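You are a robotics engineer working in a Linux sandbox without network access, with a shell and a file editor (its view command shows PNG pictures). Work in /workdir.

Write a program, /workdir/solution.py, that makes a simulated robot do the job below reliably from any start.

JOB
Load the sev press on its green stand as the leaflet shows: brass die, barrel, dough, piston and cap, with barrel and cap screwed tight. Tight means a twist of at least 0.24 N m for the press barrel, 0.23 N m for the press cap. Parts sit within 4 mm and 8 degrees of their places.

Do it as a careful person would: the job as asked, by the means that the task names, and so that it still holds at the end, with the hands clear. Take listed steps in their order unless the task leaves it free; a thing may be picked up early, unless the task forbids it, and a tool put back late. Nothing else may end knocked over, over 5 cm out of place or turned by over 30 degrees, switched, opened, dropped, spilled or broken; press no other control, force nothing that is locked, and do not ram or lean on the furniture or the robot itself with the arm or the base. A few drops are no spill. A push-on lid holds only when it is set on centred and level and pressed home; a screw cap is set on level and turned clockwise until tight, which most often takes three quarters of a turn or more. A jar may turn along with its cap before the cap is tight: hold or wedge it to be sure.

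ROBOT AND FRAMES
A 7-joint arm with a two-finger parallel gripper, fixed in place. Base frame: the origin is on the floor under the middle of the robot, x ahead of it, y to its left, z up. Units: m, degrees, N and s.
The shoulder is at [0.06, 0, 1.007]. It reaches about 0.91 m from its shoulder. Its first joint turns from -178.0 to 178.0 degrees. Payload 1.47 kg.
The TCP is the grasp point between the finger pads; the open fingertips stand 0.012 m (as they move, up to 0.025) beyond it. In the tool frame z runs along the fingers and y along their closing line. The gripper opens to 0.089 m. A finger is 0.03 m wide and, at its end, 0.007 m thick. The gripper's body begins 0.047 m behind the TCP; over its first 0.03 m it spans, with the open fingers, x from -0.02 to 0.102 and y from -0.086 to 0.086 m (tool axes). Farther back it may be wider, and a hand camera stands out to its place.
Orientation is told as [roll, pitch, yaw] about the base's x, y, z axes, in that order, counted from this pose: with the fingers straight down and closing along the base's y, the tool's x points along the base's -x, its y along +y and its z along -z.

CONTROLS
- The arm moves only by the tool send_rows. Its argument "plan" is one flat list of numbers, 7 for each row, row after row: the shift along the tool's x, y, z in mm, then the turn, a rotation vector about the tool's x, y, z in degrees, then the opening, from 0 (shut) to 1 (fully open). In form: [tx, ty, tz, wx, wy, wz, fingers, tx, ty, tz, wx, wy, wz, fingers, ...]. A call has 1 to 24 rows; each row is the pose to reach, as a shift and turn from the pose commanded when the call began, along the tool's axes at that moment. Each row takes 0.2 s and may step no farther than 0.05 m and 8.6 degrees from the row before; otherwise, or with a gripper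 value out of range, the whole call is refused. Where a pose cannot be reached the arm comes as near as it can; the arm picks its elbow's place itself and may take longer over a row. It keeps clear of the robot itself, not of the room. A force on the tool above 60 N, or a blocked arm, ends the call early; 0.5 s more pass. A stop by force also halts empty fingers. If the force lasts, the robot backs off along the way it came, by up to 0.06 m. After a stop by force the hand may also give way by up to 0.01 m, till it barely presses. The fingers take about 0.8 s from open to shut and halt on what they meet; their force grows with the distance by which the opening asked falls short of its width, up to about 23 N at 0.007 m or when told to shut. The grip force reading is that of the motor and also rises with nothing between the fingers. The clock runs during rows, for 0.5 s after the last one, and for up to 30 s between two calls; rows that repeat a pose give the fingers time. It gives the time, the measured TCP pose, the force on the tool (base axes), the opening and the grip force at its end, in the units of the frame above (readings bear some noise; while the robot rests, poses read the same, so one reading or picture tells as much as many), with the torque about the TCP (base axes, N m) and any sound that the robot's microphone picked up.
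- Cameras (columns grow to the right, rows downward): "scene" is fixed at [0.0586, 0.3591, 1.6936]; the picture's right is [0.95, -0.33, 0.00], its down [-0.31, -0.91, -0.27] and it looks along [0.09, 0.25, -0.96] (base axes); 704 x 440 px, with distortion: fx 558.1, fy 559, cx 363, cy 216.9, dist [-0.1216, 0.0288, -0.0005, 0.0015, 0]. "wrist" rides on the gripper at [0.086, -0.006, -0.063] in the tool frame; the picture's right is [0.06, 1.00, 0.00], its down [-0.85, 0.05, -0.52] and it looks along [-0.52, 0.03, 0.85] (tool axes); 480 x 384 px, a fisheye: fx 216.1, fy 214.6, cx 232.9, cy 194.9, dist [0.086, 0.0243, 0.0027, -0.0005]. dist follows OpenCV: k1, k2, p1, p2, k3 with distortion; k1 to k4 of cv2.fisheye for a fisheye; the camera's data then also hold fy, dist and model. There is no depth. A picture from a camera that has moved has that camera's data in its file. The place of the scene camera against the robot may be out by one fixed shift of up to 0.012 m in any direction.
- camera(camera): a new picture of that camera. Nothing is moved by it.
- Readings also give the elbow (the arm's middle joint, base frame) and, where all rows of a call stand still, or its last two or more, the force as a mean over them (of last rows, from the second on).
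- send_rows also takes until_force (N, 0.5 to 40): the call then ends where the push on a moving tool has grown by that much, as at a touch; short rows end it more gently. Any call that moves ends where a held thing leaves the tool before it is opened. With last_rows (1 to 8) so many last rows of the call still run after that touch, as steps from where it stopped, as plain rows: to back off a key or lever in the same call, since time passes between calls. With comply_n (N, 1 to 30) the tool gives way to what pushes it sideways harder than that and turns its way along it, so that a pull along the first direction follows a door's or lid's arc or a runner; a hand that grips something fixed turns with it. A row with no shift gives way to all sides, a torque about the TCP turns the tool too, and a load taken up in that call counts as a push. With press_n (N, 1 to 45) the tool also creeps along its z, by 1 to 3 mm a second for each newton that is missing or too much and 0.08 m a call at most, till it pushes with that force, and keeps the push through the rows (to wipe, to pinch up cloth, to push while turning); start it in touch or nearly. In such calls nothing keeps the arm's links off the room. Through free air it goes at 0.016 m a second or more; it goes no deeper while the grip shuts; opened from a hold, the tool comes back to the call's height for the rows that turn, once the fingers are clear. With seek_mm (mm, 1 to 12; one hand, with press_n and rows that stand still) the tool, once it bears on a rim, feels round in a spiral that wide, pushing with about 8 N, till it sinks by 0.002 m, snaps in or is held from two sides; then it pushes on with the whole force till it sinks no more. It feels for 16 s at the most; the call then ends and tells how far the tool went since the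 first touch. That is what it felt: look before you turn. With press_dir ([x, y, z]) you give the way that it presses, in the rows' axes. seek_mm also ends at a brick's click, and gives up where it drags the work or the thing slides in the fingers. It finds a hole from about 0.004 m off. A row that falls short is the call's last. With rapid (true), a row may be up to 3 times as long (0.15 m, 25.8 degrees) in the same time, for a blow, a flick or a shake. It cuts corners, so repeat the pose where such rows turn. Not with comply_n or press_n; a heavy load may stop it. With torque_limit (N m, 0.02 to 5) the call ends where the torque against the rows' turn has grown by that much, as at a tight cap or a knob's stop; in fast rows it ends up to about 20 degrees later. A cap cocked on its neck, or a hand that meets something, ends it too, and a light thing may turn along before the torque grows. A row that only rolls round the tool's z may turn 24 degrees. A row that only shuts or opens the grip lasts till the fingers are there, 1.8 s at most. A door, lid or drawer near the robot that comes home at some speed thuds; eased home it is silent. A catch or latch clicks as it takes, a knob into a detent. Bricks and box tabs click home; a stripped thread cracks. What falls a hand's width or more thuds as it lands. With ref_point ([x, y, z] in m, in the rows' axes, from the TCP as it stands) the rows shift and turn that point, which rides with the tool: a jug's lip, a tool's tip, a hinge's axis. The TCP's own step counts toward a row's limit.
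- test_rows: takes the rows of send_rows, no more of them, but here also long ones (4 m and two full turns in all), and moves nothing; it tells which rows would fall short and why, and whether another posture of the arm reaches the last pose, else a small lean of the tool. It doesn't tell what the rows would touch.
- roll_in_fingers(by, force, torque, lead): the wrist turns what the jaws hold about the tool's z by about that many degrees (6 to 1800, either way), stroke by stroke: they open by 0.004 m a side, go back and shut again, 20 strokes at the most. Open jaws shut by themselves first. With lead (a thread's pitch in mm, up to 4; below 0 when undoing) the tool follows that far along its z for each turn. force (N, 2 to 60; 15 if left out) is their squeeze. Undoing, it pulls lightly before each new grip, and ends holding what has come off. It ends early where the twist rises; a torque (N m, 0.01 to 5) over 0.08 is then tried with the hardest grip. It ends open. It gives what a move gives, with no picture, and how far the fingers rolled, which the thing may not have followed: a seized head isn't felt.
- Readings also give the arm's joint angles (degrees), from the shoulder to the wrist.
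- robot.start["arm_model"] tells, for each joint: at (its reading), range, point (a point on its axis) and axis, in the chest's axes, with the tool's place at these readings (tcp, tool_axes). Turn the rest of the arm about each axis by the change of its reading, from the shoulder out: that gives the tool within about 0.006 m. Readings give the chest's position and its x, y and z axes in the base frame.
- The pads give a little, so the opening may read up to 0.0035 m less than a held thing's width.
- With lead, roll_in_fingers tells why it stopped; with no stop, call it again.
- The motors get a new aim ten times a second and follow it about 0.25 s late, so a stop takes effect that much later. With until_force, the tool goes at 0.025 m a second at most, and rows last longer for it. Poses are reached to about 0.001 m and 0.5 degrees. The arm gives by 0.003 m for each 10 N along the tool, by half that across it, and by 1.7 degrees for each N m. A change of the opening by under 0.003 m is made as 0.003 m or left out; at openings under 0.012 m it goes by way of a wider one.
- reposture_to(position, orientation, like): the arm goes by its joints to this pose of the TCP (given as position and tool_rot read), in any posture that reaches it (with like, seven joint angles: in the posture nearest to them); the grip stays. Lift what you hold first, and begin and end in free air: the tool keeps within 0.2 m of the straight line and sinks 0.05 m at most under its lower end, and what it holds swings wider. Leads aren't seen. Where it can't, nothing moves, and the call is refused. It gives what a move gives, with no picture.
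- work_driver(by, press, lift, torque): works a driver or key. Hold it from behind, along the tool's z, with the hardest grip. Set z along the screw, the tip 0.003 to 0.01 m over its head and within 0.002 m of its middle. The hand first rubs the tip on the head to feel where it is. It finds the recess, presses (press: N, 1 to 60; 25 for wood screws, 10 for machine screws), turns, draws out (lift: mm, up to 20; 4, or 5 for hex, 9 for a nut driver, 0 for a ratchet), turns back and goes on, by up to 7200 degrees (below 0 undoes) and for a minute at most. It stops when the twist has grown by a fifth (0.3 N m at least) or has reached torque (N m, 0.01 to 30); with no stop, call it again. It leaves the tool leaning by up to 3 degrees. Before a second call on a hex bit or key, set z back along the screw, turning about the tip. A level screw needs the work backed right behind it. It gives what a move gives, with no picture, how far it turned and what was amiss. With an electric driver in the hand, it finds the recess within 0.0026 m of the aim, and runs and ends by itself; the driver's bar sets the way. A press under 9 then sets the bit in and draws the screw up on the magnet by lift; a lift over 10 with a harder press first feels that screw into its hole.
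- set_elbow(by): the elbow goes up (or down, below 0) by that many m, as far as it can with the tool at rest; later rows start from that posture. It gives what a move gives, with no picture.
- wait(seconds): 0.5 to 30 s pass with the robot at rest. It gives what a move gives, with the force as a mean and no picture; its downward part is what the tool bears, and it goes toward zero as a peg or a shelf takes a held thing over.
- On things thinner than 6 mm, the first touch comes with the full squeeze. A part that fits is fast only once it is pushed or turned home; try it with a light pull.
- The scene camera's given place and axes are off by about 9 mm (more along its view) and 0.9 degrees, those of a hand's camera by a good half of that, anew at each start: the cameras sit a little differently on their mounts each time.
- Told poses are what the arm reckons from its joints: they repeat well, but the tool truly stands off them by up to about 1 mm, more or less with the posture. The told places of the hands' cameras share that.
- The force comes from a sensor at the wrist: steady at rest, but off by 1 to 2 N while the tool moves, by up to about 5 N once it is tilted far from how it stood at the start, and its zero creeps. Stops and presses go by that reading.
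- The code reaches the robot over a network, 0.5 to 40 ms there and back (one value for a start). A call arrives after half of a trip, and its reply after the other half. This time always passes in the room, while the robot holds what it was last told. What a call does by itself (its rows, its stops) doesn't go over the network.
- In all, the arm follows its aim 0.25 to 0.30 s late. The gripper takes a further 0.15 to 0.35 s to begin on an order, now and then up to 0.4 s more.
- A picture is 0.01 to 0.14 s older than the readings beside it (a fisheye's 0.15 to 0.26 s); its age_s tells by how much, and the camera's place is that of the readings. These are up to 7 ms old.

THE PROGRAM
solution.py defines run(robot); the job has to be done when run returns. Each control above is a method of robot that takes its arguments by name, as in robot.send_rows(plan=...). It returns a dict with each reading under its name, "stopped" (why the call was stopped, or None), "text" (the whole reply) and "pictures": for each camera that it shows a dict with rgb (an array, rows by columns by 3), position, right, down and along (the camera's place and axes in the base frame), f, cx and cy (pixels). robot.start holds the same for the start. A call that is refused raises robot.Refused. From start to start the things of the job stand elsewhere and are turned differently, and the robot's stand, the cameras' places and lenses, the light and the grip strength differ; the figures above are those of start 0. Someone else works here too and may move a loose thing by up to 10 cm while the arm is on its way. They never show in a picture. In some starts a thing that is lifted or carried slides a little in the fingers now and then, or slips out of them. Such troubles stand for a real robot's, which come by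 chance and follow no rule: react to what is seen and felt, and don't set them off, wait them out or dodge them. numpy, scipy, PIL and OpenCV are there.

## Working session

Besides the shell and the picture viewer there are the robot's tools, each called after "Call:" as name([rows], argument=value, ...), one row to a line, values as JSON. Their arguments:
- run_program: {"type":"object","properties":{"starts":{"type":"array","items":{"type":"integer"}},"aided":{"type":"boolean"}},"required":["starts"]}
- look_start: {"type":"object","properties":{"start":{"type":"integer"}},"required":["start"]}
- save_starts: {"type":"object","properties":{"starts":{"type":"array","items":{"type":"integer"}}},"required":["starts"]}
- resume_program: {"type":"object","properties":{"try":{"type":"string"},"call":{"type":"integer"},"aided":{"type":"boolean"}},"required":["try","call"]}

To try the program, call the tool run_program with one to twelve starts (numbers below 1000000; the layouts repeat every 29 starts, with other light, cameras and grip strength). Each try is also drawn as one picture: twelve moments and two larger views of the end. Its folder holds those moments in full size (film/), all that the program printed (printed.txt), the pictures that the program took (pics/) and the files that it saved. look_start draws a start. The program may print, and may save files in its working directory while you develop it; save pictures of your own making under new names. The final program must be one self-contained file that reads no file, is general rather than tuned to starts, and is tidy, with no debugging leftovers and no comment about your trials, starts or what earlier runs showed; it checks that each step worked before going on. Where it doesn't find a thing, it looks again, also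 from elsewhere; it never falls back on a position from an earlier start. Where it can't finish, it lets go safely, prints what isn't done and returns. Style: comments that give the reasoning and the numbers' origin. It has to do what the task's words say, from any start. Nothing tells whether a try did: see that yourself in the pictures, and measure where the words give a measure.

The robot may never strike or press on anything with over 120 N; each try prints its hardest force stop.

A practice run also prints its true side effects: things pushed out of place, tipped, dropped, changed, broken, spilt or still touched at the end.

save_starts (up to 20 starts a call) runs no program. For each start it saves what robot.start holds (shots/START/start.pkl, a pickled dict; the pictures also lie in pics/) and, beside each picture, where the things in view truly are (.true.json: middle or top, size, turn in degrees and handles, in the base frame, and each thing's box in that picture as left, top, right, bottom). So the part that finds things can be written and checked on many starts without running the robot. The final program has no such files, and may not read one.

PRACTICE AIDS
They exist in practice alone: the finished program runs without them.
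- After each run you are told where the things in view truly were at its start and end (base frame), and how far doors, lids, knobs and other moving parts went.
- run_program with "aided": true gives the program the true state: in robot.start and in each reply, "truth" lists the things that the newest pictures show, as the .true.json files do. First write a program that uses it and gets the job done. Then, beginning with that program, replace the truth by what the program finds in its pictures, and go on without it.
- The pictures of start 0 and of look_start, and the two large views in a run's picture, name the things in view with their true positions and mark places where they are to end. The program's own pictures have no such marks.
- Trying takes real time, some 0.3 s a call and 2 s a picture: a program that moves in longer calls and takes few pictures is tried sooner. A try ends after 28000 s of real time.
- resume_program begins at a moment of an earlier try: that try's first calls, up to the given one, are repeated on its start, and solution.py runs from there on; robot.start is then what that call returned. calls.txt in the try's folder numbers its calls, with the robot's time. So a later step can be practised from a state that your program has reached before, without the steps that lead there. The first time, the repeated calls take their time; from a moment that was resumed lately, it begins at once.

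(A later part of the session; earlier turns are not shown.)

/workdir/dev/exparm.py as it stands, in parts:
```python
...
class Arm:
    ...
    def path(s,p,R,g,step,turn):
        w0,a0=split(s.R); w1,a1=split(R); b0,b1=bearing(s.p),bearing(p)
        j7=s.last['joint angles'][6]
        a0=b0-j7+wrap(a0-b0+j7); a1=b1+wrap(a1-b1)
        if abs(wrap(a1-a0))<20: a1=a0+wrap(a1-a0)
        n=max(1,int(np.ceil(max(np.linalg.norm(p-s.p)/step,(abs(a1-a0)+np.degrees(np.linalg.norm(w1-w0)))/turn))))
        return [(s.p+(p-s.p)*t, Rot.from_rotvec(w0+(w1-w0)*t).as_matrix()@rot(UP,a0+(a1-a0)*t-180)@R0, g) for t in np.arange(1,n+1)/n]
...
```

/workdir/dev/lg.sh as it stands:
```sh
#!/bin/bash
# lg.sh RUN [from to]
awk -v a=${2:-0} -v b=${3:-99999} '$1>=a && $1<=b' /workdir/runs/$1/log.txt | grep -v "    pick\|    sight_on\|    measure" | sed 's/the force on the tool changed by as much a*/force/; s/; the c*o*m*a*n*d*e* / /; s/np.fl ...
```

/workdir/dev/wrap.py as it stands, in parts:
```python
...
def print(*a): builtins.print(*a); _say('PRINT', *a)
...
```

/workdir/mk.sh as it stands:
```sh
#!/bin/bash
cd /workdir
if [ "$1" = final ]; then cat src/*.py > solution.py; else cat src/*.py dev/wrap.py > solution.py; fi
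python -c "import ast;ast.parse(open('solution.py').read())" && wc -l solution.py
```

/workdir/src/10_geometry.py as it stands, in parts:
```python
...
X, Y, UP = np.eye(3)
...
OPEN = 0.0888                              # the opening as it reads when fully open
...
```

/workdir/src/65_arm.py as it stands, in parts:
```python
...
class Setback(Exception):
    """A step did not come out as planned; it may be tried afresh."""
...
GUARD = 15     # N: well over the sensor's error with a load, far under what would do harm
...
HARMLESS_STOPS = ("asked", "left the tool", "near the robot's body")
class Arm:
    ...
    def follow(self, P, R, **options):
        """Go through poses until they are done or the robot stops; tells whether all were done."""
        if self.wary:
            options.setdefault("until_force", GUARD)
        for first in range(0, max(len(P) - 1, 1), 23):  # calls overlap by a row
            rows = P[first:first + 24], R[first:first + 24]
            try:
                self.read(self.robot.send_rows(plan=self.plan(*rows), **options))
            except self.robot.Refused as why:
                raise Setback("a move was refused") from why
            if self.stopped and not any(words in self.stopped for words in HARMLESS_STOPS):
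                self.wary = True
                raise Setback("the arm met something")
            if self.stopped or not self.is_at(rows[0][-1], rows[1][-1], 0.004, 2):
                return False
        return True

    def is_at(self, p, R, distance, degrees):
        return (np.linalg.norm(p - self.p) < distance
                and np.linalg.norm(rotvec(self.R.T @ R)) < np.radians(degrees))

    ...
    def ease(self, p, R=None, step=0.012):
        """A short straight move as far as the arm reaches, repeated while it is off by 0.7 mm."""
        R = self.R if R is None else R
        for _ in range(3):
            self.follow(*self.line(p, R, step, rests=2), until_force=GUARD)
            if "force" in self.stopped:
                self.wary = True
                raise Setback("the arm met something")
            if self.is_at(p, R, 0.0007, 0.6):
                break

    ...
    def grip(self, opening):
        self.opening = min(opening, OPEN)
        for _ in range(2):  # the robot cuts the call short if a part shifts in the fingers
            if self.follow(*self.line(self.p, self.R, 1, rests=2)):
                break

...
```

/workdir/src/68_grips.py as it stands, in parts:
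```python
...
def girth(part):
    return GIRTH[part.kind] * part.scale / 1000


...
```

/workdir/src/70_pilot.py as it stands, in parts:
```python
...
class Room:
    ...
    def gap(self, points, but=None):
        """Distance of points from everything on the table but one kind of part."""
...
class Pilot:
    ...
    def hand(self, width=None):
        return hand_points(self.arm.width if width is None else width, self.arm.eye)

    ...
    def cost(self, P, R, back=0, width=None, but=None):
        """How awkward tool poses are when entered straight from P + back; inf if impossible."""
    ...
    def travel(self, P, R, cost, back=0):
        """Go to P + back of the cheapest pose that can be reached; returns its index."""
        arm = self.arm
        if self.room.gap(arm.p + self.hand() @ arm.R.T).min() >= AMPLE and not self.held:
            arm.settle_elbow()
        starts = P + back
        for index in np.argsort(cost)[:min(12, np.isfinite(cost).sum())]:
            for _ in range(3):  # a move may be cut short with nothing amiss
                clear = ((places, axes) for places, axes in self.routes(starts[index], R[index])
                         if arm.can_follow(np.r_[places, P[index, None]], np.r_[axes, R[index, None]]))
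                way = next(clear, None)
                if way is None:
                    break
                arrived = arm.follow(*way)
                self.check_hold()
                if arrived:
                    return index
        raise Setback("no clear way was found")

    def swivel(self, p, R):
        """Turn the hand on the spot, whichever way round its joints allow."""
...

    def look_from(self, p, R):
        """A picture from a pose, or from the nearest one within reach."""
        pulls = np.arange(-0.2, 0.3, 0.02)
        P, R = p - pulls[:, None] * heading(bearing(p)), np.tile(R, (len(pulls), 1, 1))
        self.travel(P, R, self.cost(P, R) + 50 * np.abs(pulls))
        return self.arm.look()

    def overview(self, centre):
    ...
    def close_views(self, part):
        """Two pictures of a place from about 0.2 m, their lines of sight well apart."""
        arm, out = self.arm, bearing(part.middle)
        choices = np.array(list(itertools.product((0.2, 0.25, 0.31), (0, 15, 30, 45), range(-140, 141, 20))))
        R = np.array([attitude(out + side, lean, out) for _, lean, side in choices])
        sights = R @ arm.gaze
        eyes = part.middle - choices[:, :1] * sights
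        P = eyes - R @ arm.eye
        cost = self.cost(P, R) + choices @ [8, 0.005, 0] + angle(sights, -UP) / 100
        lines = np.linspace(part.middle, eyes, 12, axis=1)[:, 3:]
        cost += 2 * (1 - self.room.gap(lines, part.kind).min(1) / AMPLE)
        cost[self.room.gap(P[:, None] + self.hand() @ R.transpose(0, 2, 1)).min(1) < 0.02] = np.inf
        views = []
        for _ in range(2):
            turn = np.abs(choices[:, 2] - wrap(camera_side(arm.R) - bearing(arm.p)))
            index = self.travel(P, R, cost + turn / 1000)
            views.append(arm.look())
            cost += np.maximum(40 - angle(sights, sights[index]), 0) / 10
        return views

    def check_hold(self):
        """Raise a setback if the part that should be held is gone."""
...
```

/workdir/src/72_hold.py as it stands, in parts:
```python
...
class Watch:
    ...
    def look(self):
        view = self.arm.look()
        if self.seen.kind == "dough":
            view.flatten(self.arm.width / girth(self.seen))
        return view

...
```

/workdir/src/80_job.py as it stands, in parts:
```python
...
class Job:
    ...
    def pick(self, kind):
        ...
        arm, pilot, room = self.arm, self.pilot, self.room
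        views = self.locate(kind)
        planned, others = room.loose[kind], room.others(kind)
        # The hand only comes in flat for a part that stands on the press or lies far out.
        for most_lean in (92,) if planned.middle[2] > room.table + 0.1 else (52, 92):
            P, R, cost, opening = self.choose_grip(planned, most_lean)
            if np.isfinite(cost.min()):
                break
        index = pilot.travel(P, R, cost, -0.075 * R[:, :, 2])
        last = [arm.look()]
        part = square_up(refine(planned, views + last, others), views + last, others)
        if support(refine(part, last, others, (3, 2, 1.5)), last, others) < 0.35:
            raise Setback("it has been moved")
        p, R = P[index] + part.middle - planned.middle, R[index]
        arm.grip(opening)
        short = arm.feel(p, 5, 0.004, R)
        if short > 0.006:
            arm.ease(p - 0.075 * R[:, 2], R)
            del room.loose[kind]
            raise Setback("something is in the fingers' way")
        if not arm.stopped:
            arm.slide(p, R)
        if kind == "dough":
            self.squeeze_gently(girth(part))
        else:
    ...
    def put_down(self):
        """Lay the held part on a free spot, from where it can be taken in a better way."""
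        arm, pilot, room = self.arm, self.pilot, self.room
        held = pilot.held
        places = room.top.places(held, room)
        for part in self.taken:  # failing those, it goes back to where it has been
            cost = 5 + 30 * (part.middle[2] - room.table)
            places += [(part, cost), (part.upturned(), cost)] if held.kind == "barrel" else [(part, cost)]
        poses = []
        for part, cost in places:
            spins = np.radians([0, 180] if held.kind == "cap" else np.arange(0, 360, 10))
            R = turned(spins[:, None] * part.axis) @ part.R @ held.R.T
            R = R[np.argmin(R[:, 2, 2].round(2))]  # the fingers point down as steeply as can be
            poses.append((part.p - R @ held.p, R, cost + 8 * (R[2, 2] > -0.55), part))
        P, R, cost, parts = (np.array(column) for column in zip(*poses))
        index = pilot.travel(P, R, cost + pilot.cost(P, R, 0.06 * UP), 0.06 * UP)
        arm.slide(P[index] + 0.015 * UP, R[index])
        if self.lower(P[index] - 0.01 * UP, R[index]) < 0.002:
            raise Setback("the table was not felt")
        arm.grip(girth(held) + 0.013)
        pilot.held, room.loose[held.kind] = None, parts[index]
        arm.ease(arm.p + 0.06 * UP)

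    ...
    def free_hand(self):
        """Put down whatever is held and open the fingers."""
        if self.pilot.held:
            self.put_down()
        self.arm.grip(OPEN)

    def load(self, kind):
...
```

```bash
cd /workdir && python - <<'E'
import sys; sys.path.insert(0,'dev'); from sub import *
sub('80','''        index = pilot.travel(P, R, cost, -0.075 * R[:, :, 2])
''','''        arm.grip(opening)
        index = pilot.travel(P, R, cost, -0.075 * R[:, :, 2])
''')
sub('80','''        arm.grip(opening)
        short = arm.feel''','''        short = arm.feel''')
sub('80','''            self.put_down()
        self.arm.grip(OPEN)
''','''            self.put_down()
        self.pilot.open_hand()
''')
sub('80','''        index = pilot.travel(P, R, cost + pilot.cost(P, R, 0.06 * UP), 0.06 * UP)
''','''        opening = girth(held) + 0.013
        index = pilot.travel(P, R, cost + pilot.cost(P, R, 0.06 * UP, opening), 0.06 * UP)
''')
sub('80','''        arm.grip(girth(held) + 0.013)
''','''        arm.grip(opening)
''')
sub('70','''    def look_from(self, p, R):
''','''    def open_hand(self):
        """Open empty fingers as wide as there is room for; their links swing out with them."""
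        arm = self.arm
        if self.held is None and arm.width < OPEN - 0.002:
            widths = np.linspace(OPEN, arm.width, 8)
            gaps = [self.room.gap(arm.p + self.hand(width) @ arm.R.T).min() for width in widths]
            arm.grip(widths[np.minimum(gaps, 0.006).round(3).argmax()])

    def look_from(self, p, R):
''')
sub('70','''        self.travel(P, R, self.cost(P, R) + 50 * np.abs(pulls))
''','''        self.travel(P, R, self.cost(P, R) + 50 * np.abs(pulls))
        self.open_hand()
''')
sub('70','''            views.append(arm.look())
''','''            self.open_hand()
            views.append(arm.look())
''')
sub('70',"self.room.gap(P[:, None] + self.hand() @ R.transpose(0, 2, 1))","self.room.gap(P[:, None] + self.hand(OPEN) @ R.transpose(0, 2, 1))")
E
grep -n "grip(" src/*.py; awk 'length>110{print FILENAME": "FNR}' src/*.py
```

```text
src/65_arm.py:124:        self.grip(self.opening)
src/65_arm.py:143:    def grip(self, opening):
src/70_pilot.py:167:            arm.grip(widths[np.minimum(gaps, 0.006).round(3).argmax()])
src/80_job.py:44:        arm.grip(OPEN)
src/80_job.py:131:    def choose_grip(self, part, most_lean):
src/80_job.py:162:            P, R, cost, opening = self.choose_grip(planned, most_lean)
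src/80_job.py:165:        arm.grip(opening)
src/80_job.py:182:            arm.grip(0)
src/80_job.py:184:            arm.grip(opening + 0.01)
src/80_job.py:206:        self.arm.grip(0.87 * width)
src/80_job.py:208:            self.arm.grip(width + 0.008)
src/80_job.py:209:            self.arm.grip(0.85 * width)
src/80_job.py:249:        arm.grip(girth(pilot.held) + (0.02 if kind in SCREWED else 0.012))
src/80_job.py:300:        arm.grip(opening)
src/80_job.py:318:        arm.grip(0)
src/80_job.py:326:        arm.grip(OPEN)
src/80_job.py:337:            arm.grip(width)
src/80_job.py:338:            arm.grip(OPEN)
src/80_job.py:407:        arm.grip(OPEN)
src/80_job.py:421:            arm.grip(0)
src/80_job.py:436:            arm.grip(OPEN)
```

```bash
cd /workdir && python - <<'E'
import sys; sys.path.insert(0,'dev'); from sub import *
sub('65','''            if self.stopped and not any(words in self.stopped for words in HARMLESS_STOPS):
                self.wary = True
                raise Setback("the arm met something")
''','''            if self.stopped and not any(words in self.stopped for words in HARMLESS_STOPS):
                self.bumped()
''')
sub('65','''            if "force" in self.stopped:
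                self.wary = True
                raise Setback("the arm met something")
''','''            if "force" in self.stopped:
                self.bumped()
''')
sub('65','''    def is_at(self''','''    def bumped(self):
        self.wary = True
        raise Setback("the arm met something")

    def is_at(self''')
sub('70','''                self.check_hold()
                if arrived:
                    return index
''','''                self.check_hold()
                if arrived:
                    return index
                if np.linalg.norm(arm.force) > GUARD:  # held off, though too gently for the robot's own stop
                    arm.bumped()
''')
E
awk 'length>110{print FILENAME": "FNR}' src/*.py; ./mk.sh
```

```text
1891 solution.py
```

Call:
run_program(starts=[200,84,81,82,83,85,86,87,88,89,90,91], aided=true)

```text
start 200: the program ran to its end; ended at 727 s after 433 calls; force stops 0; side effects: none; picture: runs/048_start200/film.png
truly, at the start (base frame, m): brass sev die middle [0.3, 0.482, 0.764], turned 59.0 degrees; gram flour dough middle [0.507, 0.244, 0.776], turned 56.0 degrees; press piston middle [0.25, 0.614, 0.758], turned 21.0 degrees; press barrel middle [0.296, 0.349, 0.769], turned -56.0 degrees; press cap middle [0.454, 0.488, 0.761], turned -106.0 degrees; steel gathiya die middle [0.228, 0.43, 0.764], turned 36.0 degrees; die rest middle [0.266, 0.458, 0.752], turned -54.0 degrees; dough saucer middle [0.414, 0.195, 0.746], turned 2.0 degrees
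truly, at the end (base frame, m): press piston middle [0.418, 0.4, 0.902], turned 21.0 degrees; press barrel middle [0.418, 0.401, 0.87], turned -120.0 degrees; press cap middle [0.454, 0.488, 0.761], turned -106.0 degrees; steel gathiya die middle [0.228, 0.43, 0.764], turned 36.0 degrees; die rest middle [0.266, 0.458, 0.752], turned -54.0 degrees; dough saucer middle [0.414, 0.195, 0.746], turned 2.0 degrees
truly, parts that move: teal mailer right front ear turns from 90 (shut) to 0 (open) degrees: -0 at the start, -0 to -0 on the way, -0 at the end; teal mailer right inner wall turns from 90 (shut) to 0 (open) degrees: 0 at the start, 0 to 0 on the way, 0 at the end; teal mailer right wall top turns from 90 (shut) to 0 (open) degrees: 0 at the start, 0 to 0 on the way, 0 at the end; teal mailer right outer wall turns from 90 (shut) to 0 (open) degrees: -0 at the start, -0 to -0 on the way, -0 at the end; teal mailer front wall turns from 90 (shut) to 0 (open) degrees: 0 at the start, 0 to 0 on the way, 0 at the end; teal mailer right back ear turns from 90 (shut) to 0 (open) degrees: 0 at the start, 0 to 0 on the way, 0 at the end
die: done
barrel: done
dough: it slipped out of the fingers
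dough: done
piston: done
cap: something is in the fingers' way
cap: something is in the fingers' way
cap: something is in the fingers' way
cap: something is in the fingers' way
cap: something is in the fingers' way
Stopped at the cap: something is in the fingers' way. Not done: cap.

start 84: the program ran to its end; ended at 952 s after 557 calls; force stops 0; side effects: none; picture: runs/048_start84/film.png
truly, at the start (base frame, m): brass sev die middle [0.3, 0.482, 0.764], turned 59.0 degrees; gram flour dough middle [0.507, 0.244, 0.776], turned 56.0 degrees; press piston middle [0.25, 0.614, 0.758], turned 21.0 degrees; press barrel middle [0.296, 0.349, 0.769], turned -56.0 degrees; press cap middle [0.454, 0.491, 0.761], turned -108.0 degrees; dough saucer middle [0.414, 0.195, 0.746], turned 2.0 degrees; steel gathiya die middle [0.228, 0.43, 0.764], turned 36.0 degrees; die rest middle [0.266, 0.458, 0.752], turned -54.0 degrees
truly, at the end (base frame, m): press barrel middle [0.418, 0.401, 0.87], turned -138.0 degrees; press cap middle [0.418, 0.401, 0.958], turned -16.0 degrees; dough saucer middle [0.414, 0.195, 0.746], turned 2.0 degrees; steel gathiya die middle [0.228, 0.43, 0.764], turned 36.0 degrees; die rest middle [0.266, 0.458, 0.752], turned -54.0 degrees
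truly, parts that move: teal mailer right front ear turns from 90 (shut) to 0 (open) degrees: -0 at the start, -0 to -0 on the way, -0 at the end; teal mailer right inner wall turns from 90 (shut) to 0 (open) degrees: 0 at the start, 0 to 0 on the way, 0 at the end; teal mailer right wall top turns from 90 (shut) to 0 (open) degrees: 0 at the start, 0 to 0 on the way, 0 at the end; teal mailer right outer wall turns from 90 (shut) to 0 (open) degrees: -0 at the start, -0 to -0 on the way, -0 at the end; teal mailer front wall turns from 90 (shut) to 0 (open) degrees: 0 at the start, 0 to 0 on the way, 0 at the end; teal mailer right back ear turns from 90 (shut) to 0 (open) degrees: 0 at the start, 0 to 0 on the way, 0 at the end
die: done
barrel: done
dough: it slipped out of the fingers
dough: it slipped out of the fingers
dough: done
piston: the fingers missed it
piston: it slipped out of the fingers
piston: it slipped out of the fingers
piston: done
cap: done

start 81: the program ran to its end; ended at 648 s after 358 calls; force stops 0; side effects: none; picture: runs/048_start81/film.png
truly, at the start (base frame, m): brass sev die middle [0.238, 0.679, 0.76], turned -148.0 degrees; gram flour dough middle [0.237, 0.461, 0.773], turned 52.0 degrees; press piston middle [0.3, 0.553, 0.754], turned 81.0 degrees; press barrel middle [0.302, 0.385, 0.766], turned 57.0 degrees; press cap middle [0.143, 0.49, 0.758], turned 88.0 degrees; dough saucer middle [0.392, 0.304, 0.742], turned 72.0 degrees
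truly, at the end (base frame, m): press barrel middle [0.399, 0.548, 0.871], turned -81.0 degrees; press cap middle [0.399, 0.548, 0.963], turned 78.0 degrees; dough saucer middle [0.392, 0.304, 0.742], turned 72.0 degrees; steel gathiya die middle [0.188, 0.599, 0.76], turned 56.0 degrees
truly, parts that move: teal mailer right inner wall turns from 90 (shut) to 0 (open) degrees: 0 at the start, 0 to 0 on the way, 0 at the end; teal mailer right front ear turns from 90 (shut) to 0 (open) degrees: -0 at the start, -0 to -0 on the way, -0 at the end; teal mailer right wall top turns from 90 (shut) to 0 (open) degrees: 0 at the start, 0 to 0 on the way, 0 at the end; teal mailer right outer wall turns from 90 (shut) to 0 (open) degrees: -0 at the start, -0 to -0 on the way, -0 at the end; teal mailer right back ear turns from 90 (shut) to 0 (open) degrees: 0 at the start, 0 to 0 on the way, 0 at the end; teal mailer front wall turns from 90 (shut) to 0 (open) degrees: 0 at the start, 0 to 0 on the way, 0 at the end
die: done
barrel: done
dough: done
piston: done
cap: done

start 82: the program ran to its end; ended at 674 s after 384 calls; force stops 0; side effects: none; picture: runs/048_start82/film.png
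truly, at the start (base frame, m): 
truly, at the end (base frame, m): 
truly, parts that move: teal mailer right lid wing turns from 90 (shut) to 0 (open) degrees: 0 at the start, 0 to 0 on the way, 0 at the end; teal mailer right inner wall turns from 90 (shut) to 0 (open) degrees: 0 at the start, 0 to 0 on the way, 0 at the end
die: done
barrel: done
dough: done
piston: it slipped out of the fingers
piston: done
cap: done

start 83: the program ran to its end; ended at 645 s after 354 calls; force stops 0; side effects: none; picture: runs/048_start83/film.png
truly, at the start (base frame, m): brass sev die middle [0.248, 0.645, 0.777], turned 44.0 degrees; gram flour dough middle [0.329, 0.212, 0.785], turned -137.0 degrees; press piston middle [0.434, 0.401, 0.768], turned 141.0 degrees; press barrel middle [0.281, 0.538, 0.778], turned 76.0 degrees; press cap middle [0.214, 0.418, 0.771], turned 141.0 degrees; steel gathiya die middle [0.193, 0.566, 0.777], turned 53.0 degrees
truly, at the end (base frame, m): press barrel middle [0.36, 0.501, 0.871], turned -41.0 degrees; press cap middle [0.36, 0.501, 0.953], turned 170.0 degrees; dough saucer middle [0.395, 0.319, 0.757], turned 41.0 degrees; steel gathiya die middle [0.193, 0.566, 0.777], turned 53.0 degrees; die rest middle [0.221, 0.603, 0.764], turned -37.0 degrees
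truly, parts that move: teal mailer right lid wing turns from 90 (shut) to 0 (open) degrees: 0 at the start, 0 to 0 on the way, 0 at the end; teal mailer right inner wall turns from 90 (shut) to 0 (open) degrees: 0 at the start, 0 to 0 on the way, 0 at the end; teal mailer right back ear turns from 90 (shut) to 0 (open) degrees: 0 at the start, 0 to 0 on the way, 0 at the end; teal mailer right wall top turns from 90 (shut) to 0 (open) degrees: 0 at the start, 0 to 0 on the way, 0 at the end; teal mailer tuck flap turns from 90 (shut) to 0 (open) degrees: -0 at the start, -0 to -0 on the way, -0 at the end; teal mailer lid turns from 90 (shut) to 0 (open) degrees: -0 at the start, -0 to -0 on the way, -0 at the end; teal mailer right outer wall turns from 90 (shut) to 0 (open) degrees: -0 at the start, -0 to -0 on the way, -0 at the end
die: done
barrel: done
dough: done
piston: done
cap: done

start 85: the program ran to its end; ended at 648 s after 355 calls; force stops 0; side effects: none; picture: runs/048_start85/film.png
truly, at the start (base frame, m): brass sev die middle [0.296, 0.627, 0.765], turned 40.0 degrees; gram flour dough middle [0.388, 0.254, 0.775], turned -74.0 degrees; press piston middle [0.492, 0.422, 0.757], turned 8.0 degrees; press barrel middle [0.314, 0.435, 0.768], turned -68.0 degrees; press cap middle [0.178, 0.437, 0.76], turned -142.0 degrees; dough saucer middle [0.423, 0.361, 0.746], turned 91.0 degrees
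truly, at the end (base frame, m): press barrel middle [0.363, 0.523, 0.868], turned -12.0 degrees; press cap middle [0.363, 0.523, 0.955], turned 68.0 degrees; dough saucer middle [0.423, 0.361, 0.746], turned 91.0 degrees; steel gathiya die middle [0.209, 0.575, 0.765], turned 30.0 degrees; die rest middle [0.25, 0.599, 0.752], turned -60.0 degrees
truly, parts that move: teal mailer right front ear turns from 90 (shut) to 0 (open) degrees: -0 at the start, -0 to -0 on the way, -0 at the end; teal mailer right inner wall turns from 90 (shut) to 0 (open) degrees: 0 at the start, 0 to 0 on the way, 0 at the end; teal mailer right wall top turns from 90 (shut) to 0 (open) degrees: 0 at the start, 0 to 0 on the way, 0 at the end; teal mailer right outer wall turns from 90 (shut) to 0 (open) degrees: -0 at the start, -0 to -0 on the way, -0 at the end; teal mailer front wall turns from 90 (shut) to 0 (open) degrees: 0 at the start, 0 to 0 on the way, 0 at the end
die: done
barrel: done
dough: done
piston: done
cap: done

start 86: the program ran to its end; ended at 701 s after 389 calls; force stops 0; side effects: sev dough broken; picture: runs/048_start86/film.png
truly, at the start (base frame, m): brass sev die middle [0.039, 0.708, 0.768], turned 74.0 degrees; gram flour dough middle [0.14, 0.574, 0.779], turned -120.0 degrees; press piston middle [0.415, 0.571, 0.762], turned 101.0 degrees; press barrel middle [0.13, 0.661, 0.772], turned 124.0 degrees; press cap middle [0.066, 0.536, 0.765], turned -142.0 degrees; dough saucer middle [0.202, 0.508, 0.751], turned 25.0 degrees
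truly, at the end (base frame, m): press barrel middle [0.224, 0.65, 0.866], turned -103.0 degrees; press cap middle [0.224, 0.65, 0.948], turned 142.0 degrees; dough saucer middle [0.202, 0.508, 0.751], turned 25.0 degrees; steel gathiya die middle [-0.007, 0.625, 0.768], turned 63.0 degrees
truly, parts that move: teal mailer right inner wall turns from 90 (shut) to 0 (open) degrees: 0 at the start, 0 to 0 on the way, 0 at the end; teal mailer right wall top turns from 90 (shut) to 0 (open) degrees: 0 at the start, 0 to 0 on the way, 0 at the end; teal mailer right outer wall turns from 90 (shut) to 0 (open) degrees: -0 at the start, -0 to -0 on the way, -0 at the end; teal mailer right back ear turns from 90 (shut) to 0 (open) degrees: 0 at the start, 0 to 0 on the way, 0 at the end; teal mailer right front ear turns from 90 (shut) to 0 (open) degrees: -0 at the start, -0 to -0 on the way, -0 at the end; teal mailer right lid wing turns from 90 (shut) to 0 (open) degrees: 0 at the start, 0 to 0 on the way, 0 at the end
die: done
barrel: it needs another hold to go in
barrel: done
dough: done
piston: done
cap: done

start 87: the program ran to its end; ended at 739 s after 415 calls; force stops 0; side effects: none; picture: runs/048_start87/film.png
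truly, at the start (base frame, m): brass sev die middle [0.12, 0.636, 0.767], turned 32.0 degrees; gram flour dough middle [0.119, 0.51, 0.781], turned -71.0 degrees; press piston middle [0.039, 0.764, 0.762], turned 93.0 degrees; press barrel middle [0.344, 0.493, 0.773], turned -114.0 degrees; press cap middle [-0.011, 0.471, 0.755], turned 136.0 degrees; dough saucer middle [0.185, 0.372, 0.749], turned 72.0 degrees
truly, at the end (base frame, m): press barrel middle [0.231, 0.561, 0.879], turned -175.0 degrees; press cap middle [0.231, 0.561, 0.972], turned 106.0 degrees; dough saucer middle [0.185, 0.372, 0.749], turned 72.0 degrees; steel gathiya die middle [0.061, 0.568, 0.767], turned 47.0 degrees; die rest middle [0.092, 0.602, 0.755], turned -43.0 degrees
truly, parts that move: teal mailer right inner wall turns from 90 (shut) to 0 (open) degrees: 0 at the start, 0 to 0 on the way, 0 at the end; teal mailer right wall top turns from 90 (shut) to 0 (open) degrees: 0 at the start, 0 to 0 on the way, 0 at the end; teal mailer right front ear turns from 90 (shut) to 0 (open) degrees: -0 at the start, -0 to -0 on the way, -0 at the end; teal mailer right outer wall turns from 90 (shut) to 0 (open) degrees: -0 at the start, -0 to -0 on the way, -0 at the end; teal mailer right back ear turns from 90 (shut) to 0 (open) degrees: 0 at the start, 0 to 0 on the way, 0 at the end; teal mailer front wall turns from 90 (shut) to 0 (open) degrees: 0 at the start, 0 to 0 on the way, 0 at the end; teal mailer right lid wing turns from 90 (shut) to 0 (open) degrees: 0 at the start, 0 to 0 on the way, 0 at the end
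die: done
barrel: done
dough: done
piston: the fingers missed it
piston: done
cap: done

start 88: the program ran to its end; ended at 654 s after 376 calls; force stops 0; side effects: none; picture: runs/048_start88/film.png
truly, at the start (base frame, m): brass sev die middle [0.337, 0.567, 0.769], turned -140.0 degrees; gram flour dough middle [0.175, 0.622, 0.78], turned 167.0 degrees; press piston middle [0.37, 0.411, 0.762], turned -169.0 degrees; press barrel middle [0.552, 0.378, 0.773], turned 6.0 degrees; press cap middle [0.472, 0.44, 0.767], turned -146.0 degrees; steel gathiya die middle [0.267, 0.499, 0.769], turned 44.0 degrees; dough saucer middle [0.43, 0.317, 0.75], turned 74.0 degrees; die rest middle [0.3, 0.532, 0.756], turned -46.0 degrees
truly, at the end (base frame, m): press barrel middle [0.432, 0.536, 0.872], turned -128.0 degrees; press cap middle [0.432, 0.536, 0.959], turned -91.0 degrees; steel gathiya die middle [0.267, 0.499, 0.769], turned 44.0 degrees; dough saucer middle [0.43, 0.317, 0.75], turned 74.0 degrees; die rest middle [0.3, 0.532, 0.756], turned -46.0 degrees
truly, parts that move: teal mailer right inner wall turns from 90 (shut) to 0 (open) degrees: 0 at the start, 0 to 0 on the way, 0 at the end; teal mailer right lid wing turns from 90 (shut) to 0 (open) degrees: 0 at the start, 0 to 0 on the way, 0 at the end; teal mailer right back ear turns from 90 (shut) to 0 (open) degrees: 0 at the start, 0 to 0 on the way, 0 at the end; teal mailer right wall top turns from 90 (shut) to 0 (open) degrees: 0 at the start, 0 to 0 on the way, 0 at the end; teal mailer right outer wall turns from 90 (shut) to 0 (open) degrees: -0 at the start, -0 to -0 on the way, -0 at the end; teal mailer right front ear turns from 90 (shut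) to 0 (open) degrees: -0 at the start, -0 to -0 on the way, -0 at the end
die: done
barrel: done
dough: it slipped out of the fingers
dough: done
piston: done
cap: done

start 89: the program ran to its end; ended at 613 s after 341 calls; force stops 0; side effects: none; picture: runs/048_start89/film.png
truly, at the start (base frame, m): brass sev die middle [0.328, 0.593, 0.775], turned 170.0 degrees; gram flour dough middle [0.227, 0.385, 0.783], turned 159.0 degrees; press piston middle [0.289, 0.407, 0.767], turned 65.0 degrees; press barrel middle [0.53, 0.486, 0.777], turned 51.0 degrees; press cap middle [0.474, 0.387, 0.77], turned -155.0 degrees; dough saucer middle [0.363, 0.257, 0.757], turned 20.0 degrees; steel gathiya die middle [0.238, 0.609, 0.775], turned -10.0 degrees; die rest middle [0.282, 0.601, 0.763], turned -100.0 degrees
truly, at the end (base frame, m): press barrel middle [0.404, 0.504, 0.867], turned 97.0 degrees; press cap middle [0.404, 0.504, 0.947], turned 132.0 degrees; dough saucer middle [0.363, 0.257, 0.757], turned 20.0 degrees; steel gathiya die middle [0.238, 0.609, 0.775], turned -10.0 degrees; die rest middle [0.282, 0.601, 0.763], turned -100.0 degrees
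truly, parts that move: teal mailer right inner wall turns from 90 (shut) to 0 (open) degrees: 0 at the start, 0 to 0 on the way, 0 at the end; teal mailer right wall top turns from 90 (shut) to 0 (open) degrees: 0 at the start, 0 to 0 on the way, 0 at the end; teal mailer right lid wing turns from 90 (shut) to 0 (open) degrees: 0 at the start, 0 to 0 on the way, 0 at the end; teal mailer right back ear turns from 90 (shut) to 0 (open) degrees: 0 at the start, 0 to 0 on the way, 0 at the end; teal mailer right outer wall turns from 90 (shut) to 0 (open) degrees: -0 at the start, -0 to -0 on the way, -0 at the end
die: done
barrel: done
dough: done
piston: done
cap: done

start 90: the program ran to its end; ended at 693 s after 391 calls; force stops 0; side effects: none; picture: runs/048_start90/film.png
truly, at the start (base frame, m): brass sev die middle [0.276, 0.459, 0.777], turned -127.0 degrees; gram flour dough middle [0.447, 0.471, 0.787], turned -104.0 degrees; press piston middle [0.466, 0.298, 0.769], turned 96.0 degrees; press barrel middle [0.532, 0.413, 0.78], turned -94.0 degrees; press cap middle [0.381, 0.548, 0.773], turned 31.0 degrees; steel gathiya die middle [0.197, 0.417, 0.777], turned 25.0 degrees; die rest middle [0.236, 0.435, 0.765], turned -65.0 degrees; dough saucer middle [0.362, 0.172, 0.758], turned 55.0 degrees; leaflet middle [0.554, 0.671, 0.886], turned -46.0 degrees
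truly, at the end (base frame, m): press barrel middle [0.376, 0.425, 0.88], turned 38.0 degrees; press cap middle [0.376, 0.425, 0.968], turned -77.0 degrees; steel gathiya die middle [0.197, 0.417, 0.777], turned 25.0 degrees; die rest middle [0.236, 0.435, 0.765], turned -65.0 degrees; dough saucer middle [0.362, 0.172, 0.758], turned 55.0 degrees
truly, parts that move: teal mailer right inner wall turns from 90 (shut) to 0 (open) degrees: 0 at the start, 0 to 0 on the way, 0 at the end; teal mailer right wall top turns from 90 (shut) to 0 (open) degrees: 0 at the start, 0 to 0 on the way, 0 at the end; teal mailer right outer wall turns from 90 (shut) to 0 (open) degrees: -0 at the start, -0 to -0 on the way, -0 at the end; teal mailer right back ear turns from 90 (shut) to 0 (open) degrees: 0 at the start, 0 to 0 on the way, 0 at the end; teal mailer right front ear turns from 90 (shut) to 0 (open) degrees: -0 at the start, -0 to -0 on the way, -0 at the end; teal mailer right lid wing turns from 90 (shut) to 0 (open) degrees: 0 at the start, 0 to 0 on the way, 0 at the end
die: done
barrel: it has been moved
barrel: done
dough: done
piston: done
cap: done

start 91: the program ran to its end; ended at 676 s after 374 calls; force stops 0; side effects: none; picture: runs/048_start91/film.png
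truly, at the start (base frame, m): brass sev die middle [0.74, 0.128, 0.77], turned -157.0 degrees; gram flour dough middle [0.394, -0.087, 0.78], turned 76.0 degrees; press piston middle [0.492, 0.052, 0.762], turned 77.0 degrees; press barrel middle [0.596, -0.113, 0.773], turned -120.0 degrees; press cap middle [0.715, -0.012, 0.765], turned 123.0 degrees; dough saucer middle [0.494, -0.092, 0.75], turned 6.0 degrees; steel gathiya die middle [0.652, 0.146, 0.77], turned -14.0 degrees
truly, at the end (base frame, m): press barrel middle [0.634, 0.05, 0.875], turned 19.0 degrees; press cap middle [0.634, 0.05, 0.965], turned -16.0 degrees; dough saucer middle [0.494, -0.092, 0.75], turned 6.0 degrees; steel gathiya die middle [0.652, 0.146, 0.77], turned -14.0 degrees; die rest middle [0.694, 0.135, 0.757], turned -104.0 degrees
truly, parts that move: teal mailer right lid wing turns from 90 (shut) to 0 (open) degrees: 0 at the start, 0 to 0 on the way, 0 at the end; teal mailer right back ear turns from 90 (shut) to 0 (open) degrees: 0 at the start, 0 to 0 on the way, 0 at the end; teal mailer right inner wall turns from 90 (shut) to 0 (open) degrees: 0 at the start, 0 to 0 on the way, 0 at the end; teal mailer tuck flap turns from 90 (shut) to 0 (open) degrees: -0 at the start, -0 to -0 on the way, -0 at the end
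die: done
barrel: done
dough: done
piston: done
cap: done
```

```bash
cd /workdir && dev/lg.sh 048_start200 | sed -n '/piston: done/,$p' | head -14; echo; dev/lg.sh 048_start86 | sed -n '/die: done/,/piston: done/p' | cut -c1-200
```

```text
287 496 PRINT piston: done
293 504 locate cap [0.454 0.488 0.76 ] tilt 106 err [-0. -0.2 -1.1]/106 sup 0.62 v43 
293 504 choose_grip cost 0.54 slant 100 lean 6 cam -0.98 open 0.022 
298 514 stop row 18: force [0.4479, 0.4903, 0.7867] F [-0.7, 0.3, 0.1] Tz -0.02 w 0.022 0.0 
299 515 stop row 3: force [0.4479, 0.4901, 0.7868] F [-0.7, 0.7, 0.1] Tz -0.03 w 0.022 0.1 
302 521 PRINT cap: something is in the fingers' way
319 538 take_stock steel die [0.228 0.429 0.762] 1; cap [0.454 0.488 0.761] 107 bare 5574 (7s)
325 554 locate cap [0.454 0.488 0.76 ] tilt 106 err [-0.1 0. -0.6]/106 sup 0.63 v51 (8s)
325 554 choose_grip cost 0.51 slant 100 lean 6 cam -0.98 open 0.022 
330 565 stop row 18: force [0.447, 0.4904, 0.7868] F [-0.6, 1.0, 0.9] Tz -0.05 w 0.0224 0.0 
331 566 stop row 3: force [0.447, 0.4904, 0.787] F [-0.3, 1.5, 0.4] Tz -0.03 w 0.0224 0.1 
334 572 PRINT cap: something is in the fingers' way
351 589 take_stock steel die [0.228 0.43 0.762] 1; cap [0.454 0.488 0.76 ] 107 bare 5569 (6s)
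357 604 locate cap [0.454 0.488 0.761] tilt 106 err [ 0.2 -0. -0.4]/106 sup 0.63 v59 (7s)

 75 116 PRINT die: done
 81 122 locate barrel [0.131 0.661 0.773] tilt 90 err [0.5 0.1 0.9]/90 sup 0.89 v16 
 81 122 choose_grip cost 0.39 slant 90 lean 0 cam 1.00 open 0.062 
 93 143 pick w 0.0493 27.7 v18 0.71 0.71 
 97 154 slide same barrel [0.224 0.65 0.897] tilt 0 err [ 0.1 -0.3 0.4]/180 w 0.0493 28.1 v19 0.79 
101 162 stop row 18: force [0.2303, 0.6471, 0.866] F [-0.5, 0.1, -1.9] Tz -0.04 w 0.0493 27.9 
102 163 stop row 3: force [0.2303, 0.6471, 0.8659] F [-0.6, -0.4, 0.1] Tz -0.01 w 0.0493 27.8 
102 163 held_foot 75.0 
103 165 PRINT barrel: it needs another hold to go in
108 182 stop row 18: force [0.3198, 0.539, 0.7801] F [0.0, -0.2, -2.2] Tz 0.0 w 0.0493 28.2 
109 183 stop row 4: force [0.3198, 0.5391, 0.7801] F [0.1, -0.1, -2.3] Tz 0.02 w 0.0493 27.7 
112 189 put_down 
119 197 locate barrel [0.321 0.542 0.773] tilt 90 err [ 0. -0.1 0.5]/90 sup 0.87 v21 
119 197 choose_grip cost 0.30 slant 90 lean 0 cam 1.00 open 0.062 
128 212 pick w 0.0486 27.7 v23 0.76 0.76 
132 219 slide same barrel [0.224 0.651 0.897] tilt 0 err [ 0. -0.4 -0.7]/0 w 0.0486 27.8 v24 0.78 
134 223 stop row 12: force [0.2296, 0.6468, 0.8712] F [-0.1, 0.4, -3.8] Tz 0.01 w 0.0483 27.6 
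135 224 stop row 3: force [0.2296, 0.6468, 0.8712] F [0.1, 0.3, -3.5] Tz 0.0 w 0.0483 28.4 
135 224 held_foot 80.8 
139 232 play 0.0 0.0/-6.9N 0.0/6.8N 0.0/-7.2N 0.0/-1.5N dz 0.0
142 238 set_in {'along': 0, 'across': 0}
149 250 sight_on_press barrel [0.224 0.65 0.872] tilt 0 err [-0. 0.2 0.2]/0 foot 81.6 v26 
155 259 stop row 7: force [0.218, 0.6281, 0.9444] F [0.1, -0.8, 0.5] Tz 0.0 w 0.0 19.1 
156 260 stop row 4: force [0.218, 0.6282, 0.9443] F [0.2, -0.6, 0.8] Tz 0.01 w 0.0 18.7 
158 264 probe (181.0, 170.5) 
190 350 stop row 10: the torque grew by the amount asked [0.2236, 0.6507, 0.9153] F [-0.5, 1.4, -0.3] Tz -0.04 w 0.0486 26.6 
195 356 tighten {'twists': [-0.04, -0.04, 0.0, 0.11, 0.46], 'zero': 0.0}
195 356 tighten 0.45 
196 358 screw {'total': 796.0, 'stalls': 0, 'zero': 0.0}
196 358 screw True 
204 371 stop row 17: force [0.2179, 0.6283, 0.9381] F [0.4, -1.0, 0.0] Tz 0.01 w 0.0 21.9 
205 372 stop row 3: force [0.2179, 0.6284, 0.9381] F [0.4, -0.9, 0.1] Tz 0.0 w 0.0 21.7 
207 376 probe (174.5, 170.5) 
207 376 PRINT barrel: done
213 383 locate dough [0.14 0.574 0.779] tilt 0 err [ 0.4 -0.3 -0.1]/0 sup 0.87 v28 
213 383 choose_grip cost 0.17 slant 10 lean 10 cam 0.17 open 0.053 
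220 399 stop row 3: the held thing left the tool [0.1409, 0.571, 0.8169] F [0.7, -0.5, -0.4] Tz 0.01 w 0.0374 0.0 
221 401 squeeze_gently ((0.0402), (0.034953225940500925), 0.0364, 4.4) 
223 403 pick w 0.0357 1.8 v30 0.63 0.64 
226 408 slide same dough [0.224 0.651 0.968] tilt 0 err [ 0. -0.4 0.3]/0 w 0.0357 1.4 v31 0.61 
241 430 held_foot 131.1 
245 438 set_in {'along': 0, 'across': 0}
252 451 stop row 13: force [0.2243, 0.6509, 0.9055] F [0.5, -0.7, 0.5] Tz 0.0 w 0.0 22.5 
253 452 stop row 3: force [0.2243, 0.6509, 0.9055] F [0.5, -0.3, -0.4] Tz 0.0 w 0.0 22.5 
255 457 probe (140.0, 133.5) 
255 457 PRINT dough: done
261 465 locate piston [0.415 0.57 0.764] tilt 0 err [-0.2 -0.7 1.8]/0 sup 0.79 v33 
261 465 choose_grip cost 0.27 slant 0 lean 0 cam 0.00 open 0.027 
274 489 pick w 0.0147 27.7 v35 0.58 0.58 
277 495 slide same piston [0.223 0.65 0.953] tilt 0 err [ 0.3 -0. 1.7]/0 w 0.0147 28.0 v36 0.54 
279 501 held_foot 159.8 
281 505 set_in {'along': 0, 'across': 0}
288 516 stop row 12: force [0.2237, 0.6512, 0.9346] F [0.3, -0.4, 0.6] Tz 0.0 w 0.0 21.2 
289 517 stop row 5: force [0.2235, 0.6504, 0.9341] F [0.2, -0.8, 0.2] Tz 0.01 w 0.0 20.9 
293 523 probe (170.2, 164.8) 
293 523 PRINT piston: done
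```

```bash
cd /workdir && printf 'def run(robot):\n    r=robot.wait(seconds=0.5); print(r["grip_width"], r["gripper_force"])\n' > solution.py; sed -n '213,226p' runs/048_start86/calls.txt | tr '\n' ';'
```

```text
213 383.4 s camera;214 386.4 s send_rows;215 386.4 s test_rows;216 391.3 s send_rows;217 391.3 s camera;218 395.7 s send_rows;219 396.9 s send_rows;220 399.1 s send_rows;221 400.8 s send_rows;222 400.8 s camera;223 403.4 s send_rows;224 403.5 s test_rows;225 407.6 s send_rows;226 407.7 s camera;
```

Call:
resume_program(try="048_start86", call=223, aided=true)

```text
start 86: the program ran to its end; ended at 404 s after 1 calls; force stops 0; side effects: sev dough broken; sev dough is still touched; picture: runs/049_start86/film.png
truly, at the start (base frame, m): brass sev die middle [0.039, 0.708, 0.768], turned 74.0 degrees; gram flour dough middle [0.14, 0.574, 0.779], turned -120.0 degrees; press piston middle [0.415, 0.571, 0.762], turned 101.0 degrees; press barrel middle [0.13, 0.661, 0.772], turned 124.0 degrees; press cap middle [0.066, 0.536, 0.765], turned -142.0 degrees; dough saucer middle [0.202, 0.508, 0.751], turned 25.0 degrees
truly, at the end (base frame, m): gram flour dough middle [0.141, 0.574, 0.813], turned -119.0 degrees; press piston middle [0.415, 0.571, 0.762], turned 101.0 degrees; press barrel middle [0.224, 0.65, 0.866], turned -97.0 degrees; press cap middle [0.066, 0.536, 0.765], turned -142.0 degrees; dough saucer middle [0.202, 0.508, 0.751], turned 25.0 degrees; steel gathiya die middle [-0.007, 0.625, 0.768], turned 63.0 degrees; die rest middle [0.014, 0.665, 0.757], turned -27.0 degrees; leaflet middle [0.256, 0.856, 0.88], turned -28.0 degrees; peanut chikki bar middle [-0.116, 0.815, 0.756], turned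 -13.0 degrees
truly, parts that move: teal mailer right inner wall turns from 90 (shut) to 0 (open) degrees: 0 at the start, 0 to 0 on the way, 0 at the end; teal mailer right wall top turns from 90 (shut) to 0 (open) degrees: 0 at the start, 0 to 0 on the way, 0 at the end; teal mailer right outer wall turns from 90 (shut) to 0 (open) degrees: -0 at the start, -0 to -0 on the way, -0 at the end; teal mailer right back ear turns from 90 (shut) to 0 (open) degrees: 0 at the start, 0 to 0 on the way, 0 at the end; teal mailer right lid wing turns from 90 (shut) to 0 (open) degrees: 0 at the start, 0 to 0 on the way, 0 at the end
0.0357 2.0
```

Call:
resume_program(try="048_start86", call=219, aided=true)

```text
start 86: the program ran to its end; ended at 398 s after 1 calls; force stops 0; side effects: none; picture: runs/050_start86/film.png
truly, at the start (base frame, m): brass sev die middle [0.039, 0.708, 0.768], turned 74.0 degrees; gram flour dough middle [0.14, 0.574, 0.779], turned -120.0 degrees; press piston middle [0.415, 0.571, 0.762], turned 101.0 degrees; press barrel middle [0.13, 0.661, 0.772], turned 124.0 degrees; press cap middle [0.066, 0.536, 0.765], turned -142.0 degrees; dough saucer middle [0.202, 0.508, 0.751], turned 25.0 degrees
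truly, at the end (base frame, m): gram flour dough middle [0.14, 0.574, 0.779], turned -120.0 degrees; press piston middle [0.415, 0.571, 0.762], turned 101.0 degrees; press barrel middle [0.224, 0.65, 0.866], turned -97.0 degrees; press cap middle [0.066, 0.536, 0.765], turned -142.0 degrees; dough saucer middle [0.202, 0.508, 0.751], turned 25.0 degrees; steel gathiya die middle [-0.007, 0.625, 0.768], turned 63.0 degrees; die rest middle [0.014, 0.665, 0.757], turned -27.0 degrees; leaflet middle [0.256, 0.856, 0.88], turned -28.0 degrees; peanut chikki bar middle [-0.116, 0.815, 0.756], turned -13.0 degrees; teal mailer right inner wall middle [-0.201, 0.856, 0.749], turned to 0.0 degrees (shut 90.0, open 0.0)
truly, parts that move: teal mailer right inner wall turns from 90 (shut) to 0 (open) degrees: 0 at the start, 0 to 0 on the way, 0 at the end; teal mailer right wall top turns from 90 (shut) to 0 (open) degrees: 0 at the start, 0 to 0 on the way, 0 at the end; teal mailer right outer wall turns from 90 (shut) to 0 (open) degrees: -0 at the start, -0 to -0 on the way, -0 at the end; teal mailer right back ear turns from 90 (shut) to 0 (open) degrees: 0 at the start, 0 to 0 on the way, 0 at the end; teal mailer right lid wing turns from 90 (shut) to 0 (open) degrees: 0 at the start, 0 to 0 on the way, 0 at the end
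0.0528 0.1
```

```bash
cd /workdir && cat > solution.py <<'E'
def run(robot):
    O=0.0888
    def g(w,n=3):
        r=robot.send_rows(plan=[0,0,0,0,0,0,min(w/O,1)]*n); print(round(w,4),r['t'],r['grip_width'],r['gripper_force'],r['wrist_force'],r['position'],(r['stopped'] or '')[:50]); return r
    print(robot.start['position'])
    r=g(0.034953225940500925)
    print({k:v for k,v in r.items() if k not in ('pictures','text','truth','joint angles','chest axes','elbow','chest position')})
    for i in range(3): r=robot.wait(seconds=0.5); print(r["grip_width"], r["gripper_force"])
E
```

```text
(no output)
```

Call:
resume_program(try="048_start86", call=219, aided=true)

```text
start 86: the program ran to its end; ended at 402 s after 4 calls; force stops 0; side effects: sev dough broken; sev dough is still touched; picture: runs/051_start86/film.png
truly, at the start (base frame, m): brass sev die middle [0.039, 0.708, 0.768], turned 74.0 degrees; gram flour dough middle [0.14, 0.574, 0.779], turned -120.0 degrees; press piston middle [0.415, 0.571, 0.762], turned 101.0 degrees; press barrel middle [0.13, 0.661, 0.772], turned 124.0 degrees; press cap middle [0.066, 0.536, 0.765], turned -142.0 degrees; dough saucer middle [0.202, 0.508, 0.751], turned 25.0 degrees
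truly, at the end (base frame, m): gram flour dough middle [0.141, 0.574, 0.779], turned -119.0 degrees; press piston middle [0.415, 0.571, 0.762], turned 101.0 degrees; press barrel middle [0.224, 0.65, 0.866], turned -97.0 degrees; press cap middle [0.066, 0.536, 0.765], turned -142.0 degrees; dough saucer middle [0.202, 0.508, 0.751], turned 25.0 degrees; steel gathiya die middle [-0.007, 0.625, 0.768], turned 63.0 degrees; die rest middle [0.014, 0.665, 0.757], turned -27.0 degrees; leaflet middle [0.256, 0.856, 0.88], turned -28.0 degrees; peanut chikki bar middle [-0.116, 0.815, 0.756], turned -13.0 degrees; teal mailer right inner wall middle [-0.201, 0.856, 0.749], turned to 0.0 degrees (shut 90.0, open 0.0)
truly, parts that move: teal mailer right inner wall turns from 90 (shut) to 0 (open) degrees: 0 at the start, 0 to 0 on the way, 0 at the end
[0.1408, 0.5714, 0.817]
0.035 399.1 0.0374 0.1 [0.7, -0.5, -0.4] [0.1409, 0.5713, 0.8169] stopped in row 3: the held thing left the tool; th
{'stopped': 'stopped in row 3: the held thing left the tool; the commanded pose is now the measured one', 't': 399.1, 'position': [0.1409, 0.5713, 0.8169], 'tool_rot': [0.2, 9.8, -87.8], 'wrist_force': [0.7, -0.5, -0.4], 'mean force': [0.59, -0.62, 0.22], 'torque': [0.08, 0.1, 0.01], 'grip_width': 0.0374, 'gripper_force': 0.1, "joints allow a turn about the tool's z of": [210.0, -200.0], 'stopped in row 3': 'the held thing left the tool; the commanded pose is now the measured one'}
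0.0311 0.0
0.0357 2.1
0.0357 1.5
```

```bash
cd /workdir && cat > solution.py <<'E'
import time
def run(robot):
    O=0.0888
    def show(r): return '%.2f:%.1f/%.1f'%(r['t']-t0,1000*r['grip_width'],r['gripper_force'])
    def g(w,n=3,dz=0):
        r=robot.send_rows(plan=[0,0,dz,0,0,0,min(w/O,1)]*n); print('ask',round(w,4),show(r),(r['stopped'] or '')[:40]); return r
    def poll(n,dt=0.03):
        L=[]
        for i in range(n): L.append(show(robot.camera(camera='wrist'))); time.sleep(dt)
        print(' '.join(L))
    t0=robot.start['t']
    g(0.034953225940500925); poll(25)
    g(0.053); g(0.033,1,1.0); poll(30)
E
```

```text
(no output)
```

Call:
resume_program(try="048_start86", call=219, aided=true)

```text
start 86: the program crashed; ended at 399 s after 2 calls; force stops 0; side effects: sev dough is still touched; picture: runs/052_start86/film.png
truly, at the start (base frame, m): brass sev die middle [0.039, 0.708, 0.768], turned 74.0 degrees; gram flour dough middle [0.14, 0.574, 0.779], turned -120.0 degrees; press piston middle [0.415, 0.571, 0.762], turned 101.0 degrees; press barrel middle [0.13, 0.661, 0.772], turned 124.0 degrees; press cap middle [0.066, 0.536, 0.765], turned -142.0 degrees; dough saucer middle [0.202, 0.508, 0.751], turned 25.0 degrees
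truly, at the end (base frame, m): gram flour dough middle [0.141, 0.574, 0.779], turned -120.0 degrees; press piston middle [0.415, 0.571, 0.762], turned 101.0 degrees; press barrel middle [0.224, 0.65, 0.866], turned -97.0 degrees; press cap middle [0.066, 0.536, 0.765], turned -142.0 degrees; dough saucer middle [0.202, 0.508, 0.751], turned 25.0 degrees; steel gathiya die middle [-0.007, 0.625, 0.768], turned 63.0 degrees; die rest middle [0.014, 0.665, 0.757], turned -27.0 degrees; leaflet middle [0.256, 0.856, 0.88], turned -28.0 degrees; peanut chikki bar middle [-0.116, 0.815, 0.756], turned -13.0 degrees
truly, parts that move: teal mailer right inner wall turns from 90 (shut) to 0 (open) degrees: 0 at the start, 0 to 0 on the way, 0 at the end
ask 0.035 2.20:37.4/0.1 stopped in row 3: the held thing left th
Traceback (most recent call last):
  File "solution.py", line 12, in run
    g(0.034953225940500925); poll(25)
                             ~~~~^^^^
  File "solution.py", line 9, in poll
    for i in range(n): L.append(show(robot.camera(camera='wrist'))); time.sleep(dt)
                                ~~~~^^^^^^^^^^^^^^^^^^^^^^^^^^^^^^
  File "solution.py", line 4, in show
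    def show(r): return '%.2f:%.1f/%.1f'%(r['t']-t0,1000*r['grip_width'],r['gripper_force'])
                                          ~^^^^^
KeyError: 't'
```

```bash
cd /workdir && cat > solution.py <<'E'
import time
def run(robot):
    O=0.0888
    def show(r): return '%.2f:%.1f/%.1f'%(r['t']-t0,1000*r['grip_width'],r['gripper_force'])
    def g(w,n=3,dz=0):
        r=robot.send_rows(plan=[0,0,dz,0,0,0,min(w/O,1)]*n); print('ask',round(w,4),show(r),(r['stopped'] or '')[:40]); return r
    def poll(n):
        print(' '.join(show(robot.wait(seconds=0.5)) for i in range(n)))
    t0=robot.start['t']
    g(0.034953225940500925,1,1.0); poll(8)
    print(list(robot.camera(camera='wrist')), robot.test_rows(plan=[0,0,0,0,0,0,0.5]))
E
```

```text
(no output)
```

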